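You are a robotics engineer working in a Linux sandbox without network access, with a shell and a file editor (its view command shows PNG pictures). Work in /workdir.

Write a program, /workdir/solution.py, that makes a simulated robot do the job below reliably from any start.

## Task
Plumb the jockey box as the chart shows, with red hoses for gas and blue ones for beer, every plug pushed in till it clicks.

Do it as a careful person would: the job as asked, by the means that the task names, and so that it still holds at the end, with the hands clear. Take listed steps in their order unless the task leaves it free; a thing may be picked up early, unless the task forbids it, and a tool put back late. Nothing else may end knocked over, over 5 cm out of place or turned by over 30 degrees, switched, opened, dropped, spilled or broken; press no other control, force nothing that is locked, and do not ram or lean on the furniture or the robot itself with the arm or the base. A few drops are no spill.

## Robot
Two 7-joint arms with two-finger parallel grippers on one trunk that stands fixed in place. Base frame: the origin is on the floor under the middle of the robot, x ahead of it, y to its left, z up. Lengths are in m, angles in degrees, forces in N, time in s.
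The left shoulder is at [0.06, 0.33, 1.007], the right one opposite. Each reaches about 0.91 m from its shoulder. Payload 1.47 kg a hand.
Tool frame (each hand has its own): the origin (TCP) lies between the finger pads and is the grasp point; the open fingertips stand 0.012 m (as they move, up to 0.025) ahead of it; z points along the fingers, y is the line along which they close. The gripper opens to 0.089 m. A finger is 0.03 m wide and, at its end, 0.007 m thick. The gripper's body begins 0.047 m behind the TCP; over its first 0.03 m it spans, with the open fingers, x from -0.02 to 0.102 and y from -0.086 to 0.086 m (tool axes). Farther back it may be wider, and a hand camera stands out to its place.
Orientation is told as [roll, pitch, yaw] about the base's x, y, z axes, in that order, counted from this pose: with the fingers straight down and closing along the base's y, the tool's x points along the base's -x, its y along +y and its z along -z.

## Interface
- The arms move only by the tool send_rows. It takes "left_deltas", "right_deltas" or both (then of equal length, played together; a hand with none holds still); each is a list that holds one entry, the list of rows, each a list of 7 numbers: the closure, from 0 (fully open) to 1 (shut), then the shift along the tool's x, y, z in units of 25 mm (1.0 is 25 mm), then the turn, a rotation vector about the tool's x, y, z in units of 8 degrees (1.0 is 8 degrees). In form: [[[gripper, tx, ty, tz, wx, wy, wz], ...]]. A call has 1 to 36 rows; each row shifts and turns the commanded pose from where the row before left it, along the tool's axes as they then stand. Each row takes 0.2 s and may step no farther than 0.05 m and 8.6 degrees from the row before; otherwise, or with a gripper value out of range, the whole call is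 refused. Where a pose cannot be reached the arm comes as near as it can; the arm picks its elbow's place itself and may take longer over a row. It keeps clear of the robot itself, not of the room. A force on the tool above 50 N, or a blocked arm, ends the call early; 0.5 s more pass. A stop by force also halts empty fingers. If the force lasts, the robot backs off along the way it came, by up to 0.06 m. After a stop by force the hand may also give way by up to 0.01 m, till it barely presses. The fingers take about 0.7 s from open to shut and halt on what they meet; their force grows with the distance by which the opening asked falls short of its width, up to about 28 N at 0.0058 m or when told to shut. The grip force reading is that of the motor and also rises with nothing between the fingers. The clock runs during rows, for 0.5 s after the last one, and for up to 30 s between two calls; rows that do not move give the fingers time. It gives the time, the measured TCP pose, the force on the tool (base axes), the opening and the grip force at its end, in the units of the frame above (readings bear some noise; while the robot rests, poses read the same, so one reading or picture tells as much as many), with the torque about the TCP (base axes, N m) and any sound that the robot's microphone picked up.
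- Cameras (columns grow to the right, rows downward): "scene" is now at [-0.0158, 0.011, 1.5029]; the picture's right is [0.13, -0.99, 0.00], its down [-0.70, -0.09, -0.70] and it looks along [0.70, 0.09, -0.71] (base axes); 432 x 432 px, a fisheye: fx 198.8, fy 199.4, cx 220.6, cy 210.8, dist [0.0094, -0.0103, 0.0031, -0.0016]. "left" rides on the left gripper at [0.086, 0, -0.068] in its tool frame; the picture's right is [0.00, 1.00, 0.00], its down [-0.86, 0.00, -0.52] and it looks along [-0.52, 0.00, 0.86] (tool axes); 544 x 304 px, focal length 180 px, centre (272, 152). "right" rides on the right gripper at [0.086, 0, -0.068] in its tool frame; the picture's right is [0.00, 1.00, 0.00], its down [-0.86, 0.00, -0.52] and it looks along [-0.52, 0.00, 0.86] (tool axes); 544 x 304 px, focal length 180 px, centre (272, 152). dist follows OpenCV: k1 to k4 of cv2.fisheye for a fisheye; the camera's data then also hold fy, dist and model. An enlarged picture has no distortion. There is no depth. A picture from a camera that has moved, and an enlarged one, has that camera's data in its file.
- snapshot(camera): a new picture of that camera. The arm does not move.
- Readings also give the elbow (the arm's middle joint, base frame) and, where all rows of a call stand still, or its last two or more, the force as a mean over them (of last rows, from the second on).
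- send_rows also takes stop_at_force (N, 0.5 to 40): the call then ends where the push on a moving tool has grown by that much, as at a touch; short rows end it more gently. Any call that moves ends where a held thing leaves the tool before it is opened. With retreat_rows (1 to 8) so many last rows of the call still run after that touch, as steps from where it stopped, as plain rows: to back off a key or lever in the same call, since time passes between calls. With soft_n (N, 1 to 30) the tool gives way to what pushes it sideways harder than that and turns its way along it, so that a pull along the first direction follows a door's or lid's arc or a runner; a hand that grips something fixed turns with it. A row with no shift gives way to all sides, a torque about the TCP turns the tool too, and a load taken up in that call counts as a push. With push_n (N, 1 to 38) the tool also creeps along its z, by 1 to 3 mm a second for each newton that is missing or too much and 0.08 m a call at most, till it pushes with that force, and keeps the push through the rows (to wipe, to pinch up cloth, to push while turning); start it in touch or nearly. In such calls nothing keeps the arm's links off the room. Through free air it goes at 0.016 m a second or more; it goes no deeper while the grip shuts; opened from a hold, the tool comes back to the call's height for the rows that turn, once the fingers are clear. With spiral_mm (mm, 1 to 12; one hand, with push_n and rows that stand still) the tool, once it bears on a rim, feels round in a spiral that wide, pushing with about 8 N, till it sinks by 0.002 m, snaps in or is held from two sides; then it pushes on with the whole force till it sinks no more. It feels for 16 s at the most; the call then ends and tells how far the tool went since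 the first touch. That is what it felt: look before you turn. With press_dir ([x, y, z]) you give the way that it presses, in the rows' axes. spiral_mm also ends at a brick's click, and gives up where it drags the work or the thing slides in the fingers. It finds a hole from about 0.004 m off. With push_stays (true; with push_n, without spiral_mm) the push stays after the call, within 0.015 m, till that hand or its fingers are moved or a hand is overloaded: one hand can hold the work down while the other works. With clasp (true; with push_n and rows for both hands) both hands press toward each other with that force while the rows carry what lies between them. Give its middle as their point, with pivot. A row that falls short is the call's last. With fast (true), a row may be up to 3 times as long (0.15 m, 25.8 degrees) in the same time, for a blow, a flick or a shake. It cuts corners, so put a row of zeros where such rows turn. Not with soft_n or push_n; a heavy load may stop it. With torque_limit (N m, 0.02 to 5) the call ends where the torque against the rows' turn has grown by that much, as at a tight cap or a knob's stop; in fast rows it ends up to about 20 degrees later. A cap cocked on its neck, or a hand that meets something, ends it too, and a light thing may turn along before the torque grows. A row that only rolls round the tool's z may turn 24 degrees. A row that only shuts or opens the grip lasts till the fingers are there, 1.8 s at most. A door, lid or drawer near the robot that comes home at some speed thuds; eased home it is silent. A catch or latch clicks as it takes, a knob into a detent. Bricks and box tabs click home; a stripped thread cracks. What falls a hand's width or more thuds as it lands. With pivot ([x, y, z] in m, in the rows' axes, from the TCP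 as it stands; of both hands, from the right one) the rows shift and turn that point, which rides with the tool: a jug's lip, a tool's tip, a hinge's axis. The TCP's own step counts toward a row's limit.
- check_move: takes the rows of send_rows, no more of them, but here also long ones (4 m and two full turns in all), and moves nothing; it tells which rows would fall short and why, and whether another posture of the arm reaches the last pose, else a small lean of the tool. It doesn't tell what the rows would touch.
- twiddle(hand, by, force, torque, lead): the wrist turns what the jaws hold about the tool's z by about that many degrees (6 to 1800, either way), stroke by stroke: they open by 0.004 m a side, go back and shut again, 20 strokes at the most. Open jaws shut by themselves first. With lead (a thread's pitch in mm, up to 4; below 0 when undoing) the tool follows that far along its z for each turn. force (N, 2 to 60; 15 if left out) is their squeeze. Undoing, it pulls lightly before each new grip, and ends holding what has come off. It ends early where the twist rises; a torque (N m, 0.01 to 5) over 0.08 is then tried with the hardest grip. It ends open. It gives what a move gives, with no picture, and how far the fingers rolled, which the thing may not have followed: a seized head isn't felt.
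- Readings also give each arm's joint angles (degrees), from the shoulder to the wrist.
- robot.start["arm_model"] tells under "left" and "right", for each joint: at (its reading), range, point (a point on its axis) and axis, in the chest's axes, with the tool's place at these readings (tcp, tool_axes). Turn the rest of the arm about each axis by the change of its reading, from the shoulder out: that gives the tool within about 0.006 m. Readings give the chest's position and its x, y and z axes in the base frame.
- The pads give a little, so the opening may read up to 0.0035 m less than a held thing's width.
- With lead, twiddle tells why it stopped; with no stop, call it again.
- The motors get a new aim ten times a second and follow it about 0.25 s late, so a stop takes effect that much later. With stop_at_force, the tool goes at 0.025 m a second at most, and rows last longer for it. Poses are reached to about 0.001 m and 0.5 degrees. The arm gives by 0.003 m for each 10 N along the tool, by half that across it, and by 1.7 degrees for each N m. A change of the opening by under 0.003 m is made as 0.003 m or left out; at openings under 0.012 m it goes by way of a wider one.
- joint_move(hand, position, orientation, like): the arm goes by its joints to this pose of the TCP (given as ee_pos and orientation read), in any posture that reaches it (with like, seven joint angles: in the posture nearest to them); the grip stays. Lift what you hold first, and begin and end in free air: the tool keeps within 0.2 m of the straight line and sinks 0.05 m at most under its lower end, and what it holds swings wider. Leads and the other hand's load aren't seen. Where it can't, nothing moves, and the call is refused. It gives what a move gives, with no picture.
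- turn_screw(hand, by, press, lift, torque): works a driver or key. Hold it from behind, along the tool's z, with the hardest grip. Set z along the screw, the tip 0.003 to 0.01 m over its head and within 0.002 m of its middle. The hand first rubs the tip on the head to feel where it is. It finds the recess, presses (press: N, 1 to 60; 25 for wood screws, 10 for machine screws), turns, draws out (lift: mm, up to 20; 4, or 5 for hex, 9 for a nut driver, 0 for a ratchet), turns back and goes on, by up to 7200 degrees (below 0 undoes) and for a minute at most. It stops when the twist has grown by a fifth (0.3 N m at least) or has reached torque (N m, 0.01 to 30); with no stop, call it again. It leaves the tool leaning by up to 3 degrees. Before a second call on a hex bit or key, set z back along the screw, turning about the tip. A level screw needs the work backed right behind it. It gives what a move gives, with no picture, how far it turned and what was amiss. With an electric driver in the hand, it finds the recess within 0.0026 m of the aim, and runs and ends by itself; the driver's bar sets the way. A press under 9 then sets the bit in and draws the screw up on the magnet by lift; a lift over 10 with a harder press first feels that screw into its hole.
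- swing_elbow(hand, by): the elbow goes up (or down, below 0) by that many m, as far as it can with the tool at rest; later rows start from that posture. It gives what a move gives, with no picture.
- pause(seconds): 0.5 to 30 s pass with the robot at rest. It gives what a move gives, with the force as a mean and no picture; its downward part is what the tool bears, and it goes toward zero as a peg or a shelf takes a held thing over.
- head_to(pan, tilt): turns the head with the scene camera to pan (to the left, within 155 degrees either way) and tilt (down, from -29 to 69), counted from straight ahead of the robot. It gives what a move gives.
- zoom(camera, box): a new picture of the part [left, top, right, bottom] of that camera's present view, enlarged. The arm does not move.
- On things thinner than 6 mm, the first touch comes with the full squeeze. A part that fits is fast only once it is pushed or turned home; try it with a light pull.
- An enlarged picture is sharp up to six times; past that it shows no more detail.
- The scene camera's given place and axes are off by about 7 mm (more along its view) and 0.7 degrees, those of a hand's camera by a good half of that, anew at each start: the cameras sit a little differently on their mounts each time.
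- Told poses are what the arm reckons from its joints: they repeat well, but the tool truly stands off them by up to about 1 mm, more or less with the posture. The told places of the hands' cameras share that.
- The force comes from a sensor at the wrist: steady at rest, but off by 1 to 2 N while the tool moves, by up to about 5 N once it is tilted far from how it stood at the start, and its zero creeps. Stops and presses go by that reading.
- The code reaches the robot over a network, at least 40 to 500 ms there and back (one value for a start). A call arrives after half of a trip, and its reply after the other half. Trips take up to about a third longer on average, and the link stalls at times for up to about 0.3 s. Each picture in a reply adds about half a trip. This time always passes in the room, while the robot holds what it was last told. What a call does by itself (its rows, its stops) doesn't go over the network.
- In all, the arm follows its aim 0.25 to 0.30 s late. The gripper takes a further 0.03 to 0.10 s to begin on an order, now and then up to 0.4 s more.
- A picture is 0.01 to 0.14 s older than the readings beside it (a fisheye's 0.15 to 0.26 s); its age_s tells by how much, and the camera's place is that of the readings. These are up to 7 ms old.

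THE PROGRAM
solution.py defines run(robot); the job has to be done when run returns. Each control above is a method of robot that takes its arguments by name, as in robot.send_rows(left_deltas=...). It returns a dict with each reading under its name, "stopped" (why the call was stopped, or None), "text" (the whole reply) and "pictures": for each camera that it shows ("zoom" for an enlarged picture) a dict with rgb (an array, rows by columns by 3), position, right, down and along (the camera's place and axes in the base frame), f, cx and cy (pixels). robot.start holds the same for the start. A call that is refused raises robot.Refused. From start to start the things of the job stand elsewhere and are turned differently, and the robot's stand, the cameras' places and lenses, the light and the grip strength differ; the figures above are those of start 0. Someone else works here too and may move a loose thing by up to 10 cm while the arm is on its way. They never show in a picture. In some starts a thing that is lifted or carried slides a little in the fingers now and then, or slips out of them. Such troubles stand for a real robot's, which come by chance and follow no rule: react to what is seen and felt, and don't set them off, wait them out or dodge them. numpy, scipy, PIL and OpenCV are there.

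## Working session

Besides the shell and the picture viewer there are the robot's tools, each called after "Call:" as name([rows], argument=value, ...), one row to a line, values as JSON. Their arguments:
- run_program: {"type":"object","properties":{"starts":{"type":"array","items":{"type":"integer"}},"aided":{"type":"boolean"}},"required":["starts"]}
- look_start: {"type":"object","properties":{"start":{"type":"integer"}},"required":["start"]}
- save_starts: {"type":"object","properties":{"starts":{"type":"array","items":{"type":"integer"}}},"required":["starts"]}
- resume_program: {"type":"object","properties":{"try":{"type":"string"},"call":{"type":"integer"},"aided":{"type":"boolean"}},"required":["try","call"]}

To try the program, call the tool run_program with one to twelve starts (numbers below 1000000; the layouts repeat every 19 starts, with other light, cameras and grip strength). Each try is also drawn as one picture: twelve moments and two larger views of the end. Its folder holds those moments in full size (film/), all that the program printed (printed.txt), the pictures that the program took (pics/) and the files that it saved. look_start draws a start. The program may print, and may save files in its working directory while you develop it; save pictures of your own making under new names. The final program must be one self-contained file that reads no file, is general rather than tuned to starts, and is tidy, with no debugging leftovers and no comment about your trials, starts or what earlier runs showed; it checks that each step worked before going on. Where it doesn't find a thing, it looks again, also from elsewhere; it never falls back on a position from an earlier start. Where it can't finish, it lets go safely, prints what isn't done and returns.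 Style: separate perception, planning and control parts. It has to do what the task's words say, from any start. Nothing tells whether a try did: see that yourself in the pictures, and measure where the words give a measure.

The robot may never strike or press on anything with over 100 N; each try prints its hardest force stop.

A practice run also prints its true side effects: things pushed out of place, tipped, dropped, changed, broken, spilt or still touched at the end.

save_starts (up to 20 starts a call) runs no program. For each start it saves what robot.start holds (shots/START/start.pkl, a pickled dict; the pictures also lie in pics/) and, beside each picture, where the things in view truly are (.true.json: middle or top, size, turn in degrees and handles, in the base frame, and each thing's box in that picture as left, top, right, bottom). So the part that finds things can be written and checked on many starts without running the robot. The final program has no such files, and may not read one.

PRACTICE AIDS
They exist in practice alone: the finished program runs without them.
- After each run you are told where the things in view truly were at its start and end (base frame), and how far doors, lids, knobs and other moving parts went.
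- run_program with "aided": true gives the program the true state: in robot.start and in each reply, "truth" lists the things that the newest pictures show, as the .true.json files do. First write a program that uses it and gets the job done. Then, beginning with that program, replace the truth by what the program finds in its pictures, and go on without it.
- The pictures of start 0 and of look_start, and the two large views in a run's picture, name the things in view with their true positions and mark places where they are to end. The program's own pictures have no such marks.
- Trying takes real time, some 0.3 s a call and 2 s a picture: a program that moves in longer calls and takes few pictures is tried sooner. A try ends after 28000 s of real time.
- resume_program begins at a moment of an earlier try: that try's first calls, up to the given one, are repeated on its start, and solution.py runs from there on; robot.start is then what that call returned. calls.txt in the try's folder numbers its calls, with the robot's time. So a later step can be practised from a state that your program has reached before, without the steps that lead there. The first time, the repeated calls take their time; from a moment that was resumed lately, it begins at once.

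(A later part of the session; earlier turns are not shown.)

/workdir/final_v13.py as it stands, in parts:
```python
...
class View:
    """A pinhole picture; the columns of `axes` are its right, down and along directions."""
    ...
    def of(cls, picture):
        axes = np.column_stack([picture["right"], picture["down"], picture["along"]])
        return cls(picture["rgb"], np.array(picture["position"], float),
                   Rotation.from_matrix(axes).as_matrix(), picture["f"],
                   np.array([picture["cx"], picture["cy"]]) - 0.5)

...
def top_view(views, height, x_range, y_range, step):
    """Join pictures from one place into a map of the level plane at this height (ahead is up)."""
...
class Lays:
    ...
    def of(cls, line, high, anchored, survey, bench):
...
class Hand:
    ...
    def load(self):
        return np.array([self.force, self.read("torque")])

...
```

Call:
run_program(starts=[456,457,458,459,460,461,462,463,464,465])

```text
start 456: the program ran to its end; ended at 1947 s after 716 calls; force stops 0; side effects: none; picture: runs/047_start456/film.png
truly, at the start (base frame, m): blue hose middle [0.47, 0.097, 0.744]; blue hose plug middle [0.468, 0.443, 0.748], turned 178.0 degrees; blue hose plug middle [0.469, -0.248, 0.748], turned 176.0 degrees; red hose middle [0.511, 0.102, 0.744]; red hose plug middle [0.518, 0.448, 0.748], turned 176.0 degrees; red hose plug middle [0.505, -0.243, 0.748], turned 177.0 degrees; blue hose middle [0.579, 0.021, 0.744]; blue hose plug middle [0.562, 0.366, 0.748], turned 176.0 degrees; blue hose plug middle [0.595, -0.324, 0.748], turned 127.0 degrees; red hose middle [0.6, 0.141, 0.744]; red hose plug middle [0.581, 0.486, 0.748], turned 166.0 degrees; red hose plug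 middle [0.617, -0.204, 0.748], turned 129.0 degrees
truly, at the end (base frame, m): blue hose middle [0.585, -0.151, 0.862]; blue hose plug middle [0.678, -0.02, 0.8], turned -57.0 degrees; blue hose plug middle [0.722, -0.26, 0.917], turned -120.0 degrees; red hose middle [0.632, 0.008, 0.854]; red hose plug middle [0.692, 0.213, 0.792], turned 27.0 degrees; red hose plug middle [0.719, -0.208, 0.917], turned -120.0 degrees; blue hose middle [0.592, 0.239, 0.831]; blue hose plug middle [0.714, 0.391, 0.917], turned -60.0 degrees; blue hose plug middle [0.679, 0.05, 0.8], turned 151.0 degrees; red hose middle [0.566, 0.372, 0.884]; red hose plug middle [0.696, 0.277, 0.792], turned -76.0 degrees; red hose plug middle [0.719, 0.443, 0.917], turned 115.0 degrees
All four hoses are plugged in, each plug with a click.

start 457: the program ran to its end; ended at 1508 s after 567 calls; force stops 0; side effects: none; picture: runs/047_start457/film.png
truly, at the start (base frame, m): blue hose middle [0.447, -0.043, 0.744]; blue hose plug middle [0.499, 0.298, 0.748], turned -174.0 degrees; blue hose plug middle [0.393, -0.384, 0.748], turned -172.0 degrees; red hose middle [0.457, 0.243, 0.744]; red hose plug middle [0.532, 0.582, 0.748], turned 152.0 degrees; red hose plug middle [0.392, -0.098, 0.748], turned 167.0 degrees; blue hose middle [0.364, 0.047, 0.744]; blue hose plug middle [0.419, 0.388, 0.748], turned 169.0 degrees; blue hose plug middle [0.308, -0.294, 0.748], turned 167.0 degrees; red hose middle [0.473, 0.157, 0.746]; red hose plug middle [0.446, 0.497, 0.748], turned -35.0 degrees; red hose plug middle [0.471, -0.182, 0.748], turned 174.0 degrees; twin gas regulator middle [0.63, 0.25, 0.873], turned -94.0 degrees; small cider keg middle [0.576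, -0.23, 0.823], turned -88.0 degrees
truly, at the end (base frame, m): blue hose middle [0.445, -0.152, 0.863]; blue hose plug middle [0.55, -0.028, 0.8], turned -77.0 degrees; blue hose plug middle [0.577, -0.255, 0.917], turned -121.0 degrees; red hose middle [0.511, 0.006, 0.832]; red hose plug middle [0.537, 0.224, 0.792], turned -33.0 degrees; red hose plug middle [0.575, -0.203, 0.917], turned -121.0 degrees; blue hose middle [0.483, 0.241, 0.833]; blue hose plug middle [0.555, 0.4, 0.917], turned -60.0 degrees; blue hose plug middle [0.547, 0.042, 0.8], turned -157.0 degrees; red hose middle [0.414, 0.402, 0.857]; red hose plug middle [0.55, 0.452, 0.917], turned -60.0 degrees; red hose plug middle [0.542, 0.288, 0.792], turned -95.0 degrees
All four hoses are plugged in, each plug with a click.

start 458: the program ran to its end; ended at 1130 s after 454 calls; force stops 0; side effects: none; picture: runs/047_start458/film.png
truly, at the start (base frame, m): blue hose middle [0.357, -0.087, 0.744]; blue hose plug middle [0.347, 0.259, 0.748], turned 180.0 degrees; blue hose plug middle [0.365, -0.432, 0.748], turned 177.0 degrees; red hose middle [0.396, 0.034, 0.744]; red hose plug middle [0.369, 0.379, 0.748], turned -178.0 degrees; red hose plug middle [0.424, -0.31, 0.748], turned -178.0 degrees; blue hose middle [0.496, -0.144, 0.746]; blue hose plug middle [0.518, 0.194, 0.748], turned -91.0 degrees; blue hose plug middle [0.497, -0.482, 0.748], turned -155.0 degrees; red hose middle [0.478, 0.038, 0.746]; red hose plug middle [0.475, 0.383, 0.748], turned -166.0 degrees; red hose plug middle [0.491, -0.307, 0.748], turned -154.0 degrees; twin gas regulator middle [0.677, 0.102, 0.873], turned -82.0 degrees
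truly, at the end (base frame, m): blue hose middle [0.479, -0.289, 0.861]; blue hose plug middle [0.556, -0.162, 0.8], turned -75.0 degrees; blue hose plug middle [0.628, -0.389, 0.917], turned -120.0 degrees; red hose middle [0.464, 0.224, 0.867]; red hose plug middle [0.615, 0.306, 0.917], turned -61.0 degrees; red hose plug middle [0.583, 0.121, 0.792], turned 158.0 degrees; blue hose middle [0.489, 0.105, 0.838]; blue hose plug middle [0.615, 0.254, 0.917], turned -60.0 degrees; blue hose plug middle [0.559, -0.093, 0.8], turned -155.0 degrees; red hose middle [0.54, -0.151, 0.85]; red hose plug middle [0.591, 0.058, 0.792], turned -81.0 degrees; red hose plug middle [0.623, -0.337, 0.917], turned -120.0 degrees
All four hoses are plugged in, each plug with a click.

start 459: the program ran to its end; ended at 1541 s after 598 calls; force stops 0; side effects: none; picture: runs/047_start459/film.png
truly, at the start (base frame, m): blue hose middle [0.45, -0.151, 0.746]; blue hose plug middle [0.383, 0.187, 0.748], turned -166.0 degrees; blue hose plug middle [0.518, -0.488, 0.748], turned 10.0 degrees; red hose middle [0.48, -0.036, 0.749]; red hose plug middle [0.523, 0.29, 0.749], turned -113.0 degrees; red hose plug middle [0.54, -0.37, 0.748], turned -149.0 degrees; blue hose middle [0.466, 0.008, 0.744]; blue hose plug middle [0.463, 0.354, 0.748], turned -173.0 degrees; blue hose plug middle [0.467, -0.337, 0.748], turned -172.0 degrees; red hose middle [0.505, 0.041, 0.744]; red hose plug middle [0.508, 0.381, 0.748], turned 167.0 degrees; red hose plug middle [0.516, -0.301, 0.749], turned 6.0 degrees; small cider keg middle [0.615, -0.325, 0.823], turned -90.0 degrees; twin gas regulator middle [0.682, 0.149, 0.873], turned -90.0 degrees
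truly, at the end (base frame, m): blue hose middle [0.489, -0.23, 0.863]; blue hose plug middle [0.596, -0.111, 0.8], turned 85.0 degrees; blue hose plug middle [0.615, -0.351, 0.917], turned -120.0 degrees; red hose middle [0.509, 0.308, 0.851]; red hose plug middle [0.664, 0.348, 0.917], turned -60.0 degrees; red hose plug middle [0.592, 0.181, 0.792], turned 167.0 degrees; blue hose middle [0.546, 0.159, 0.842]; blue hose plug middle [0.656, 0.297, 0.917], turned -61.0 degrees; blue hose plug middle [0.602, -0.041, 0.8], turned -160.0 degrees; red hose middle [0.552, -0.094, 0.842]; red hose plug middle [0.592, 0.117, 0.792], turned -5.0 degrees; red hose plug middle [0.615, -0.299, 0.917], turned -120.0 degrees
All four hoses are plugged in, each plug with a click.

start 460: the program ran to its end; ended at 1789 s after 718 calls; force stops 0; side effects: none; picture: runs/047_start460/film.png
truly, at the start (base frame, m): blue hose middle [0.253, -0.181, 0.744]; blue hose plug middle [0.276, 0.153, 0.748], turned 142.0 degrees; blue hose plug middle [0.275, -0.52, 0.748], turned -3.0 degrees; red hose middle [0.327, -0.075, 0.746]; red hose plug middle [0.309, 0.261, 0.748], turned 169.0 degrees; red hose plug middle [0.208, -0.376, 0.749], turned -132.0 degrees; blue hose middle [0.439, -0.229, 0.747]; blue hose plug middle [0.442, 0.11, 0.748], turned 180.0 degrees; blue hose plug middle [0.424, -0.565, 0.748], turned -17.0 degrees; red hose middle [0.405, -0.064, 0.744]; red hose plug middle [0.399, 0.281, 0.748], turned -175.0 degrees; red hose plug middle [0.415, -0.409, 0.748], turned -165.0 degrees; twin gas regulator middle [0.566, 0.055, 0.873], turned -81.0 degrees; small cider keg middle [0.56, -0.426, 0.823], turned -95.0 degrees; jockey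 box middle [0.664, -0.197, 0.874], turned -91.0 degrees; small stout keg middle [0.515, 0.23, 0.823], turned -90.0 degrees
truly, at the end (base frame, m): blue hose middle [0.419, 0.042, 0.84]; blue hose plug middle [0.515, 0.204, 0.917], turned -59.0 degrees; blue hose plug middle [0.483, -0.158, 0.8], turned -147.0 degrees; red hose middle [0.368, 0.188, 0.851]; red hose plug middle [0.515, 0.256, 0.917], turned -60.0 degrees; red hose plug middle [0.471, 0.072, 0.792], turned -149.0 degrees; blue hose middle [0.408, -0.357, 0.861]; blue hose plug middle [0.481, -0.228, 0.8], turned -49.0 degrees; blue hose plug middle [0.558, -0.452, 0.917], turned -120.0 degrees; red hose middle [0.457, -0.212, 0.845]; red hose plug middle [0.482, 0.009, 0.792], turned -59.0 degrees; red hose plug middle [0.562, -0.4, 0.917], turned -120.0 degrees
the hose could not be lifted; trying again
All four hoses are plugged in, each plug with a click.

start 461: the program ran to its end; ended at 1383 s after 545 calls; force stops 0; side effects: none; picture: runs/047_start461/film.png
truly, at the start (base frame, m): blue hose middle [0.424, -0.164, 0.744]; blue hose plug middle [0.359, 0.172, 0.748], turned -158.0 degrees; blue hose plug middle [0.493, -0.499, 0.748], turned -162.0 degrees; red hose middle [0.441, 0.119, 0.747]; red hose plug middle [0.496, 0.457, 0.748], turned 166.0 degrees; red hose plug middle [0.353, -0.204, 0.749], turned -124.0 degrees; blue hose middle [0.504, -0.123, 0.744]; blue hose plug middle [0.459, 0.216, 0.748], turned 132.0 degrees; blue hose plug middle [0.579, -0.459, 0.748], turned 25.0 degrees; red hose middle [0.45, -0.032, 0.748]; red hose plug middle [0.482, 0.292, 0.748], turned -180.0 degrees; red hose plug middle [0.259, -0.249, 0.707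], turned -140.0 degrees; jockey box middle [0.743, -0.076, 0.874], turned -88.0 degrees
truly, at the end (base frame, m): blue hose middle [0.484, 0.144, 0.849]; blue hose plug middle [0.606, 0.314, 0.917], turned -30.0 degrees; blue hose plug middle [0.559, -0.046, 0.8], turned -168.0 degrees; red hose middle [0.542, -0.086, 0.862]; red hose plug middle [0.597, 0.125, 0.792], turned -57.0 degrees; red hose plug middle [0.648, -0.292, 0.917], turned -120.0 degrees; blue hose middle [0.499, -0.252, 0.86]; blue hose plug middle [0.561, -0.116, 0.8], turned -51.0 degrees; blue hose plug middle [0.655, -0.343, 0.917], turned -120.0 degrees; red hose middle [0.469, 0.303, 0.813]; red hose plug middle [0.606, 0.366, 0.917], turned -61.0 degrees; red hose plug middle [0.593, 0.189, 0.792], turned -138.0 degrees
All four hoses are plugged in, each plug with a click.

start 462: the program ran to its end; ended at 1818 s after 689 calls; force stops 0; side effects: none; picture: runs/047_start462/film.png
truly, at the start (base frame, m): blue hose middle [0.57, -0.147, 0.744]; blue hose plug middle [0.561, 0.199, 0.748], turned -171.0 degrees; blue hose plug middle [0.582, -0.493, 0.748], turned 8.0 degrees; red hose middle [0.434, 0.03, 0.744]; red hose plug middle [0.397, 0.373, 0.748], turned 166.0 degrees; red hose plug middle [0.449, -0.313, 0.748], turned 137.0 degrees; blue hose middle [0.488, -0.118, 0.746]; blue hose plug middle [0.509, 0.227, 0.749], turned -95.0 degrees; blue hose plug middle [0.468, -0.463, 0.748], turned 44.0 degrees; red hose middle [0.517, 0.05, 0.744]; red hose plug middle [0.47, 0.392, 0.748], turned -160.0 degrees; red hose plug middle [0.562, -0.293, 0.748], turned -164.0 degrees; twin gas regulator middle [0.682, 0.158, 0.873], turned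 -89.0 degrees
truly, at the end (base frame, m): blue hose middle [0.549, 0.13, 0.856]; blue hose plug middle [0.661, 0.302, 0.917], turned 120.0 degrees; blue hose plug middle [0.614, -0.058, 0.8], turned 35.0 degrees; red hose middle [0.507, 0.313, 0.851]; red hose plug middle [0.662, 0.354, 0.917], turned -60.0 degrees; red hose plug middle [0.591, 0.188, 0.792], turned -153.0 degrees; blue hose middle [0.522, -0.254, 0.863]; blue hose plug middle [0.615, -0.128, 0.8], turned -98.0 degrees; blue hose plug middle [0.664, -0.351, 0.917], turned -120.0 degrees; red hose middle [0.567, -0.096, 0.834]; red hose plug middle [0.592, 0.124, 0.792], turned -29.0 degrees; red hose plug middle [0.664, -0.299, 0.917], turned -120.0 degrees
All four hoses are plugged in, each plug with a click.

start 463: the program ran to its end; ended at 1333 s after 486 calls; force stops 0; side effects: none; picture: runs/047_start463/film.png
truly, at the start (base frame, m): blue hose middle [0.435, -0.003, 0.744]; blue hose plug middle [0.401, 0.342, 0.748], turned 173.0 degrees; blue hose plug middle [0.467, -0.346, 0.748], turned -174.0 degrees; red hose middle [0.475, 0.15, 0.744]; red hose plug middle [0.47, 0.495, 0.748], turned 166.0 degrees; red hose plug middle [0.483, -0.196, 0.748], turned 157.0 degrees; blue hose middle [0.508, 0.038, 0.744]; blue hose plug middle [0.499, 0.384, 0.748], turned -180.0 degrees; blue hose plug middle [0.515, -0.307, 0.748], turned 178.0 degrees; red hose middle [0.542, 0.129, 0.744]; red hose plug middle [0.542, 0.474, 0.748], turned 178.0 degrees; red hose plug middle [0.543, -0.217, 0.748], turned 178.0 degrees; small cider keg middle [0.658, -0.267, 0.823], turned -91.0 degrees
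truly, at the end (base frame, m): blue hose middle [0.52, -0.198, 0.862]; blue hose plug middle [0.619, -0.076, 0.8], turned -63.0 degrees; blue hose plug middle [0.658, -0.293, 0.917], turned -120.0 degrees; red hose middle [0.515, 0.37, 0.856]; red hose plug middle [0.658, 0.409, 0.917], turned -60.0 degrees; red hose plug middle [0.623, 0.242, 0.792], turned -99.0 degrees; blue hose middle [0.571, 0.194, 0.832]; blue hose plug middle [0.655, 0.357, 0.917], turned -60.0 degrees; blue hose plug middle [0.617, -0.006, 0.8], turned -177.0 degrees; red hose middle [0.56, -0.024, 0.864]; red hose plug middle [0.615, 0.178, 0.792], turned -69.0 degrees; red hose plug middle [0.659, -0.241, 0.917], turned -120.0 degrees
All four hoses are plugged in, each plug with a click.

start 464: the program ran to its end; ended at 1472 s after 563 calls; force stops 0; side effects: none; picture: runs/047_start464/film.png
truly, at the start (base frame, m): blue hose middle [0.269, -0.063, 0.744]; blue hose plug middle [0.249, 0.283, 0.748], turned -179.0 degrees; blue hose plug middle [0.287, -0.407, 0.748], turned 179.0 degrees; red hose middle [0.343, 0.139, 0.748]; red hose plug middle [0.355, 0.476, 0.748], turned 167.0 degrees; red hose plug middle [0.363, -0.201, 0.749], turned -92.0 degrees; blue hose middle [0.367, -0.083, 0.744]; blue hose plug middle [0.372, 0.261, 0.748], turned -178.0 degrees; blue hose plug middle [0.359, -0.426, 0.748], turned -159.0 degrees; red hose middle [0.395, -0.01, 0.744]; red hose plug middle [0.39, 0.335, 0.748], turned 178.0 degrees; red hose plug middle [0.399, -0.356, 0.748], turned 179.0 degrees; twin gas regulator middle [0.551, 0.149, 0.873], turned -90.0 degrees; small stout keg middle [0.521, 0.338, 0.823], turned -72.0 degrees
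truly, at the end (base frame, m): blue hose middle [0.401, -0.236, 0.862]; blue hose plug middle [0.504, -0.115, 0.8], turned -58.0 degrees; blue hose plug middle [0.534, -0.342, 0.917], turned -120.0 degrees; red hose middle [0.363, 0.307, 0.853]; red hose plug middle [0.514, 0.363, 0.917], turned -60.0 degrees; red hose plug middle [0.46, 0.181, 0.792], turned -128.0 degrees; blue hose middle [0.426, 0.152, 0.836]; blue hose plug middle [0.529, 0.313, 0.917], turned -61.0 degrees; blue hose plug middle [0.505, -0.045, 0.8], turned -161.0 degrees; red hose middle [0.461, -0.096, 0.841]; red hose plug middle [0.46, 0.117, 0.792], turned -21.0 degrees; red hose plug middle [0.536, -0.291, 0.917], turned -120.0 degrees
All four hoses are plugged in, each plug with a click.

start 465: the program ran to its end; ended at 1590 s after 574 calls; force stops 0; side effects: none; picture: runs/047_start465/film.png
truly, at the start (base frame, m): blue hose middle [0.262, -0.126, 0.744]; blue hose plug middle [0.283, 0.219, 0.748], turned 175.0 degrees; blue hose plug middle [0.24, -0.47, 0.748], turned 173.0 degrees; red hose middle [0.325, 0.025, 0.744]; red hose plug middle [0.318, 0.371, 0.748], turned 179.0 degrees; red hose plug middle [0.332, -0.32, 0.748], turned 179.0 degrees; blue hose middle [0.379, -0.092, 0.744]; blue hose plug middle [0.358, 0.253, 0.748], turned -166.0 degrees; blue hose plug middle [0.4, -0.436, 0.748], turned -155.0 degrees; red hose middle [0.431, 0.028, 0.744]; red hose plug middle [0.411, 0.368, 0.748], turned 179.0 degrees; red hose plug middle [0.46, -0.312, 0.748], turned 128.0 degrees; twin gas regulator middle [0.604, 0.111, 0.873], turned -88.0 degrees; small cider keg middle [0.528, -0.375, 0.823], turned -93.0 degrees; jockey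 box middle [0.656, -0.139, 0.874], turned -94.0 degrees
truly, at the end (base frame, m): blue hose middle [0.386, -0.29, 0.862]; blue hose plug middle [0.471, -0.161, 0.8], turned -66.0 degrees; blue hose plug middle [0.526, -0.401, 0.917], turned -120.0 degrees; red hose middle [0.391, 0.246, 0.866]; red hose plug middle [0.541, 0.314, 0.917], turned -60.0 degrees; red hose plug middle [0.512, 0.14, 0.792], turned -155.0 degrees; blue hose middle [0.425, 0.113, 0.836]; blue hose plug middle [0.545, 0.263, 0.917], turned -60.0 degrees; blue hose plug middle [0.476, -0.091, 0.8], turned -163.0 degrees; red hose middle [0.447, -0.133, 0.859]; red hose plug middle [0.515, 0.076, 0.792], turned -73.0 degrees; red hose plug middle [0.529, -0.349, 0.917], turned -114.0 degrees
All four hoses are plugged in, each plug with a click.
```

```bash
cd /workdir && ls runs/047_start457 runs/047_start457/film | head -50; grep -m3 -i -E 'fixture|keg' runs/046_start449/log.txt | cut -c1-400; ls shots | tr '\n' ' '
```

```text
runs/047_start457:
calls.txt
film
film.png
pics
printed.txt
solution.py

runs/047_start457/film:
00_0s.png
01_27s.png
02_84s.png
03_153s.png
04_207s.png
05_283s.png
06_429s.png
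07_543s.png
08_730s.png
09_939s.png
10_1227s.png
11_1508s.png
table 0.7421 [('l', 'keg', True), ('l', 'keg', True), ('l', 'keg', True), ('l', 'keg', True), ('l', 'reg', True), ('l', 'reg', True), ('r', 'keg', True), ('r', 'keg', True), ('r', 'keg', True), ('r', 'box', True), ('r', 'box', True)]
   keg ('stout', 'stout') [[661.0, 405.9, 909.3], [665.1, 354.0, 908.7]] 52.0
   keg ('cider', 'cider') [[662.3, -248.0, 908.4], [661.1, -300.0, 908.5]] 52.0
0 1 10 11 12 13 14 15 16 17 18 2 3 4 5 6 7 8 9 
```

View /workdir/runs/047_start457/film.png

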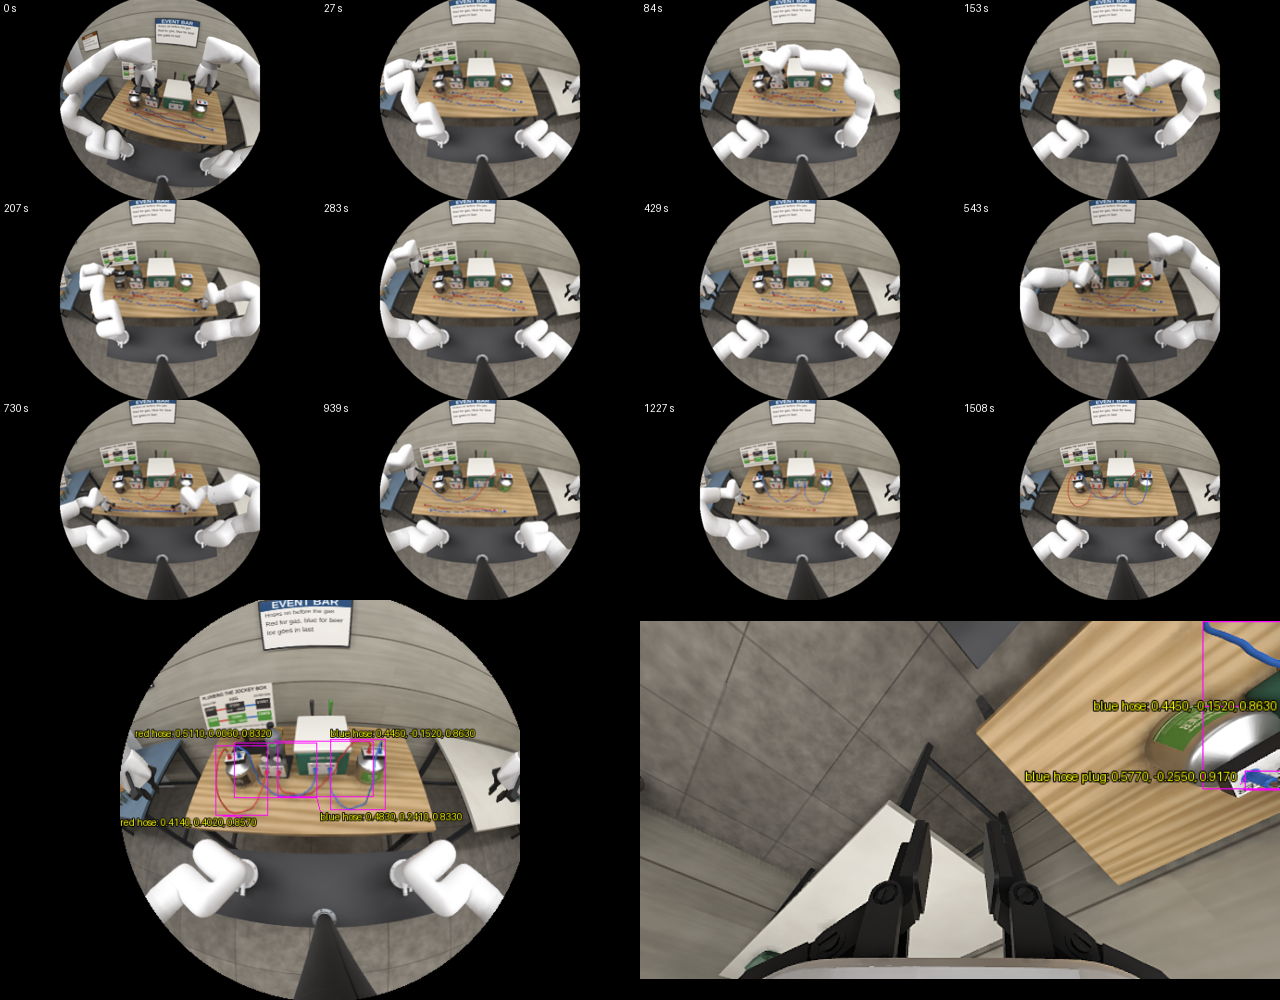

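```bash
cd /workdir && ls runs/047_start457/pics | head -30; ls runs/047_start457/pics | tail -24; ls runs/047_start457/pics | wc -l; cat runs/047_start457/pics/$(ls runs/047_start457/pics | grep json | tail -1)
```

```text
000_left.json
000_left.png
000_right.json
000_right.png
000_scene.json
000_scene.png
006_zoom.json
006_zoom.png
007_zoom.json
007_zoom.png
008_zoom.json
008_zoom.png
009_zoom.json
009_zoom.png
010_zoom.json
010_zoom.png
011_zoom.json
011_zoom.png
012_zoom.json
012_zoom.png
013_zoom.json
013_zoom.png
014_zoom.json
014_zoom.png
015_zoom.json
015_zoom.png
020_zoom.json
020_zoom.png
023_zoom.json
023_zoom.png
567_zoom.json
567_zoom.png
588_zoom.json
588_zoom.png
604_zoom.json
604_zoom.png
605_zoom.json
605_zoom.png
606_zoom.json
606_zoom.png
607_zoom.json
607_zoom.png
608_zoom.json
608_zoom.png
609_zoom.json
609_zoom.png
610_zoom.json
610_zoom.png
611_zoom.json
611_zoom.png
612_zoom.json
612_zoom.png
613_zoom.json
613_zoom.png
274
{"position": [-0.0275, -0.0001, 1.4864], "right": [-0.0015, -1.0, 0.0], "down": [-0.8381, 0.0013, -0.5455], "along": [0.5455, -0.0008, -0.8381], "f": 853.7, "cx": -552.4, "cy": 95.3, "age_s": 0.171}
```

```bash
cd /workdir && cat > fl.py <<'E'
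# first and last top view of runs, side by side
import sys,glob,json,numpy as np,cv2
from PIL import Image
import importlib.util
sp=importlib.util.spec_from_file_location('fin','/workdir/final_v13.py'); S=importlib.util.module_from_spec(sp); sys.modules['fin']=S; sp.loader.exec_module(S)
def views(fs):
    out=[]
    for f in fs:
        d=json.load(open(f)); d['rgb']=np.array(Image.open(f[:-5]+'.png').convert('RGB')); out.append(S.View.of(d))
    return out
rows=[]
for r in sys.argv[2:]:
    fs=sorted(glob.glob(f'/workdir/runs/{r}/pics/*_zoom.json'),key=lambda f:int(f.split('/')[-1].split('_')[0]))
    ims=[]
    for part in (fs[:10],fs[-10:]):
        t=S.top_view(views(part),0.80,(0.25,0.88),(-0.62,0.62),0.0016).rgb.copy()
        for x in range(0,t.shape[1],62): t[::4,x]=255
        for y in range(0,t.shape[0],62): t[y,::4]=255
        ims.append(t)
    im=np.hstack(ims); cv2.putText(im,r,(5,20),0,0.7,(255,255,0),2); rows.append(im)
Image.fromarray(np.vstack(rows)).save(f'/workdir/v/{sys.argv[1]}.png')
E
python fl.py fa 047_start456 047_start457 047_start458 047_start459; python fl.py fb 047_start460 047_start461 047_start462; python fl.py fc 047_start463 047_start464 047_start465
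```

```text
(no output)
```

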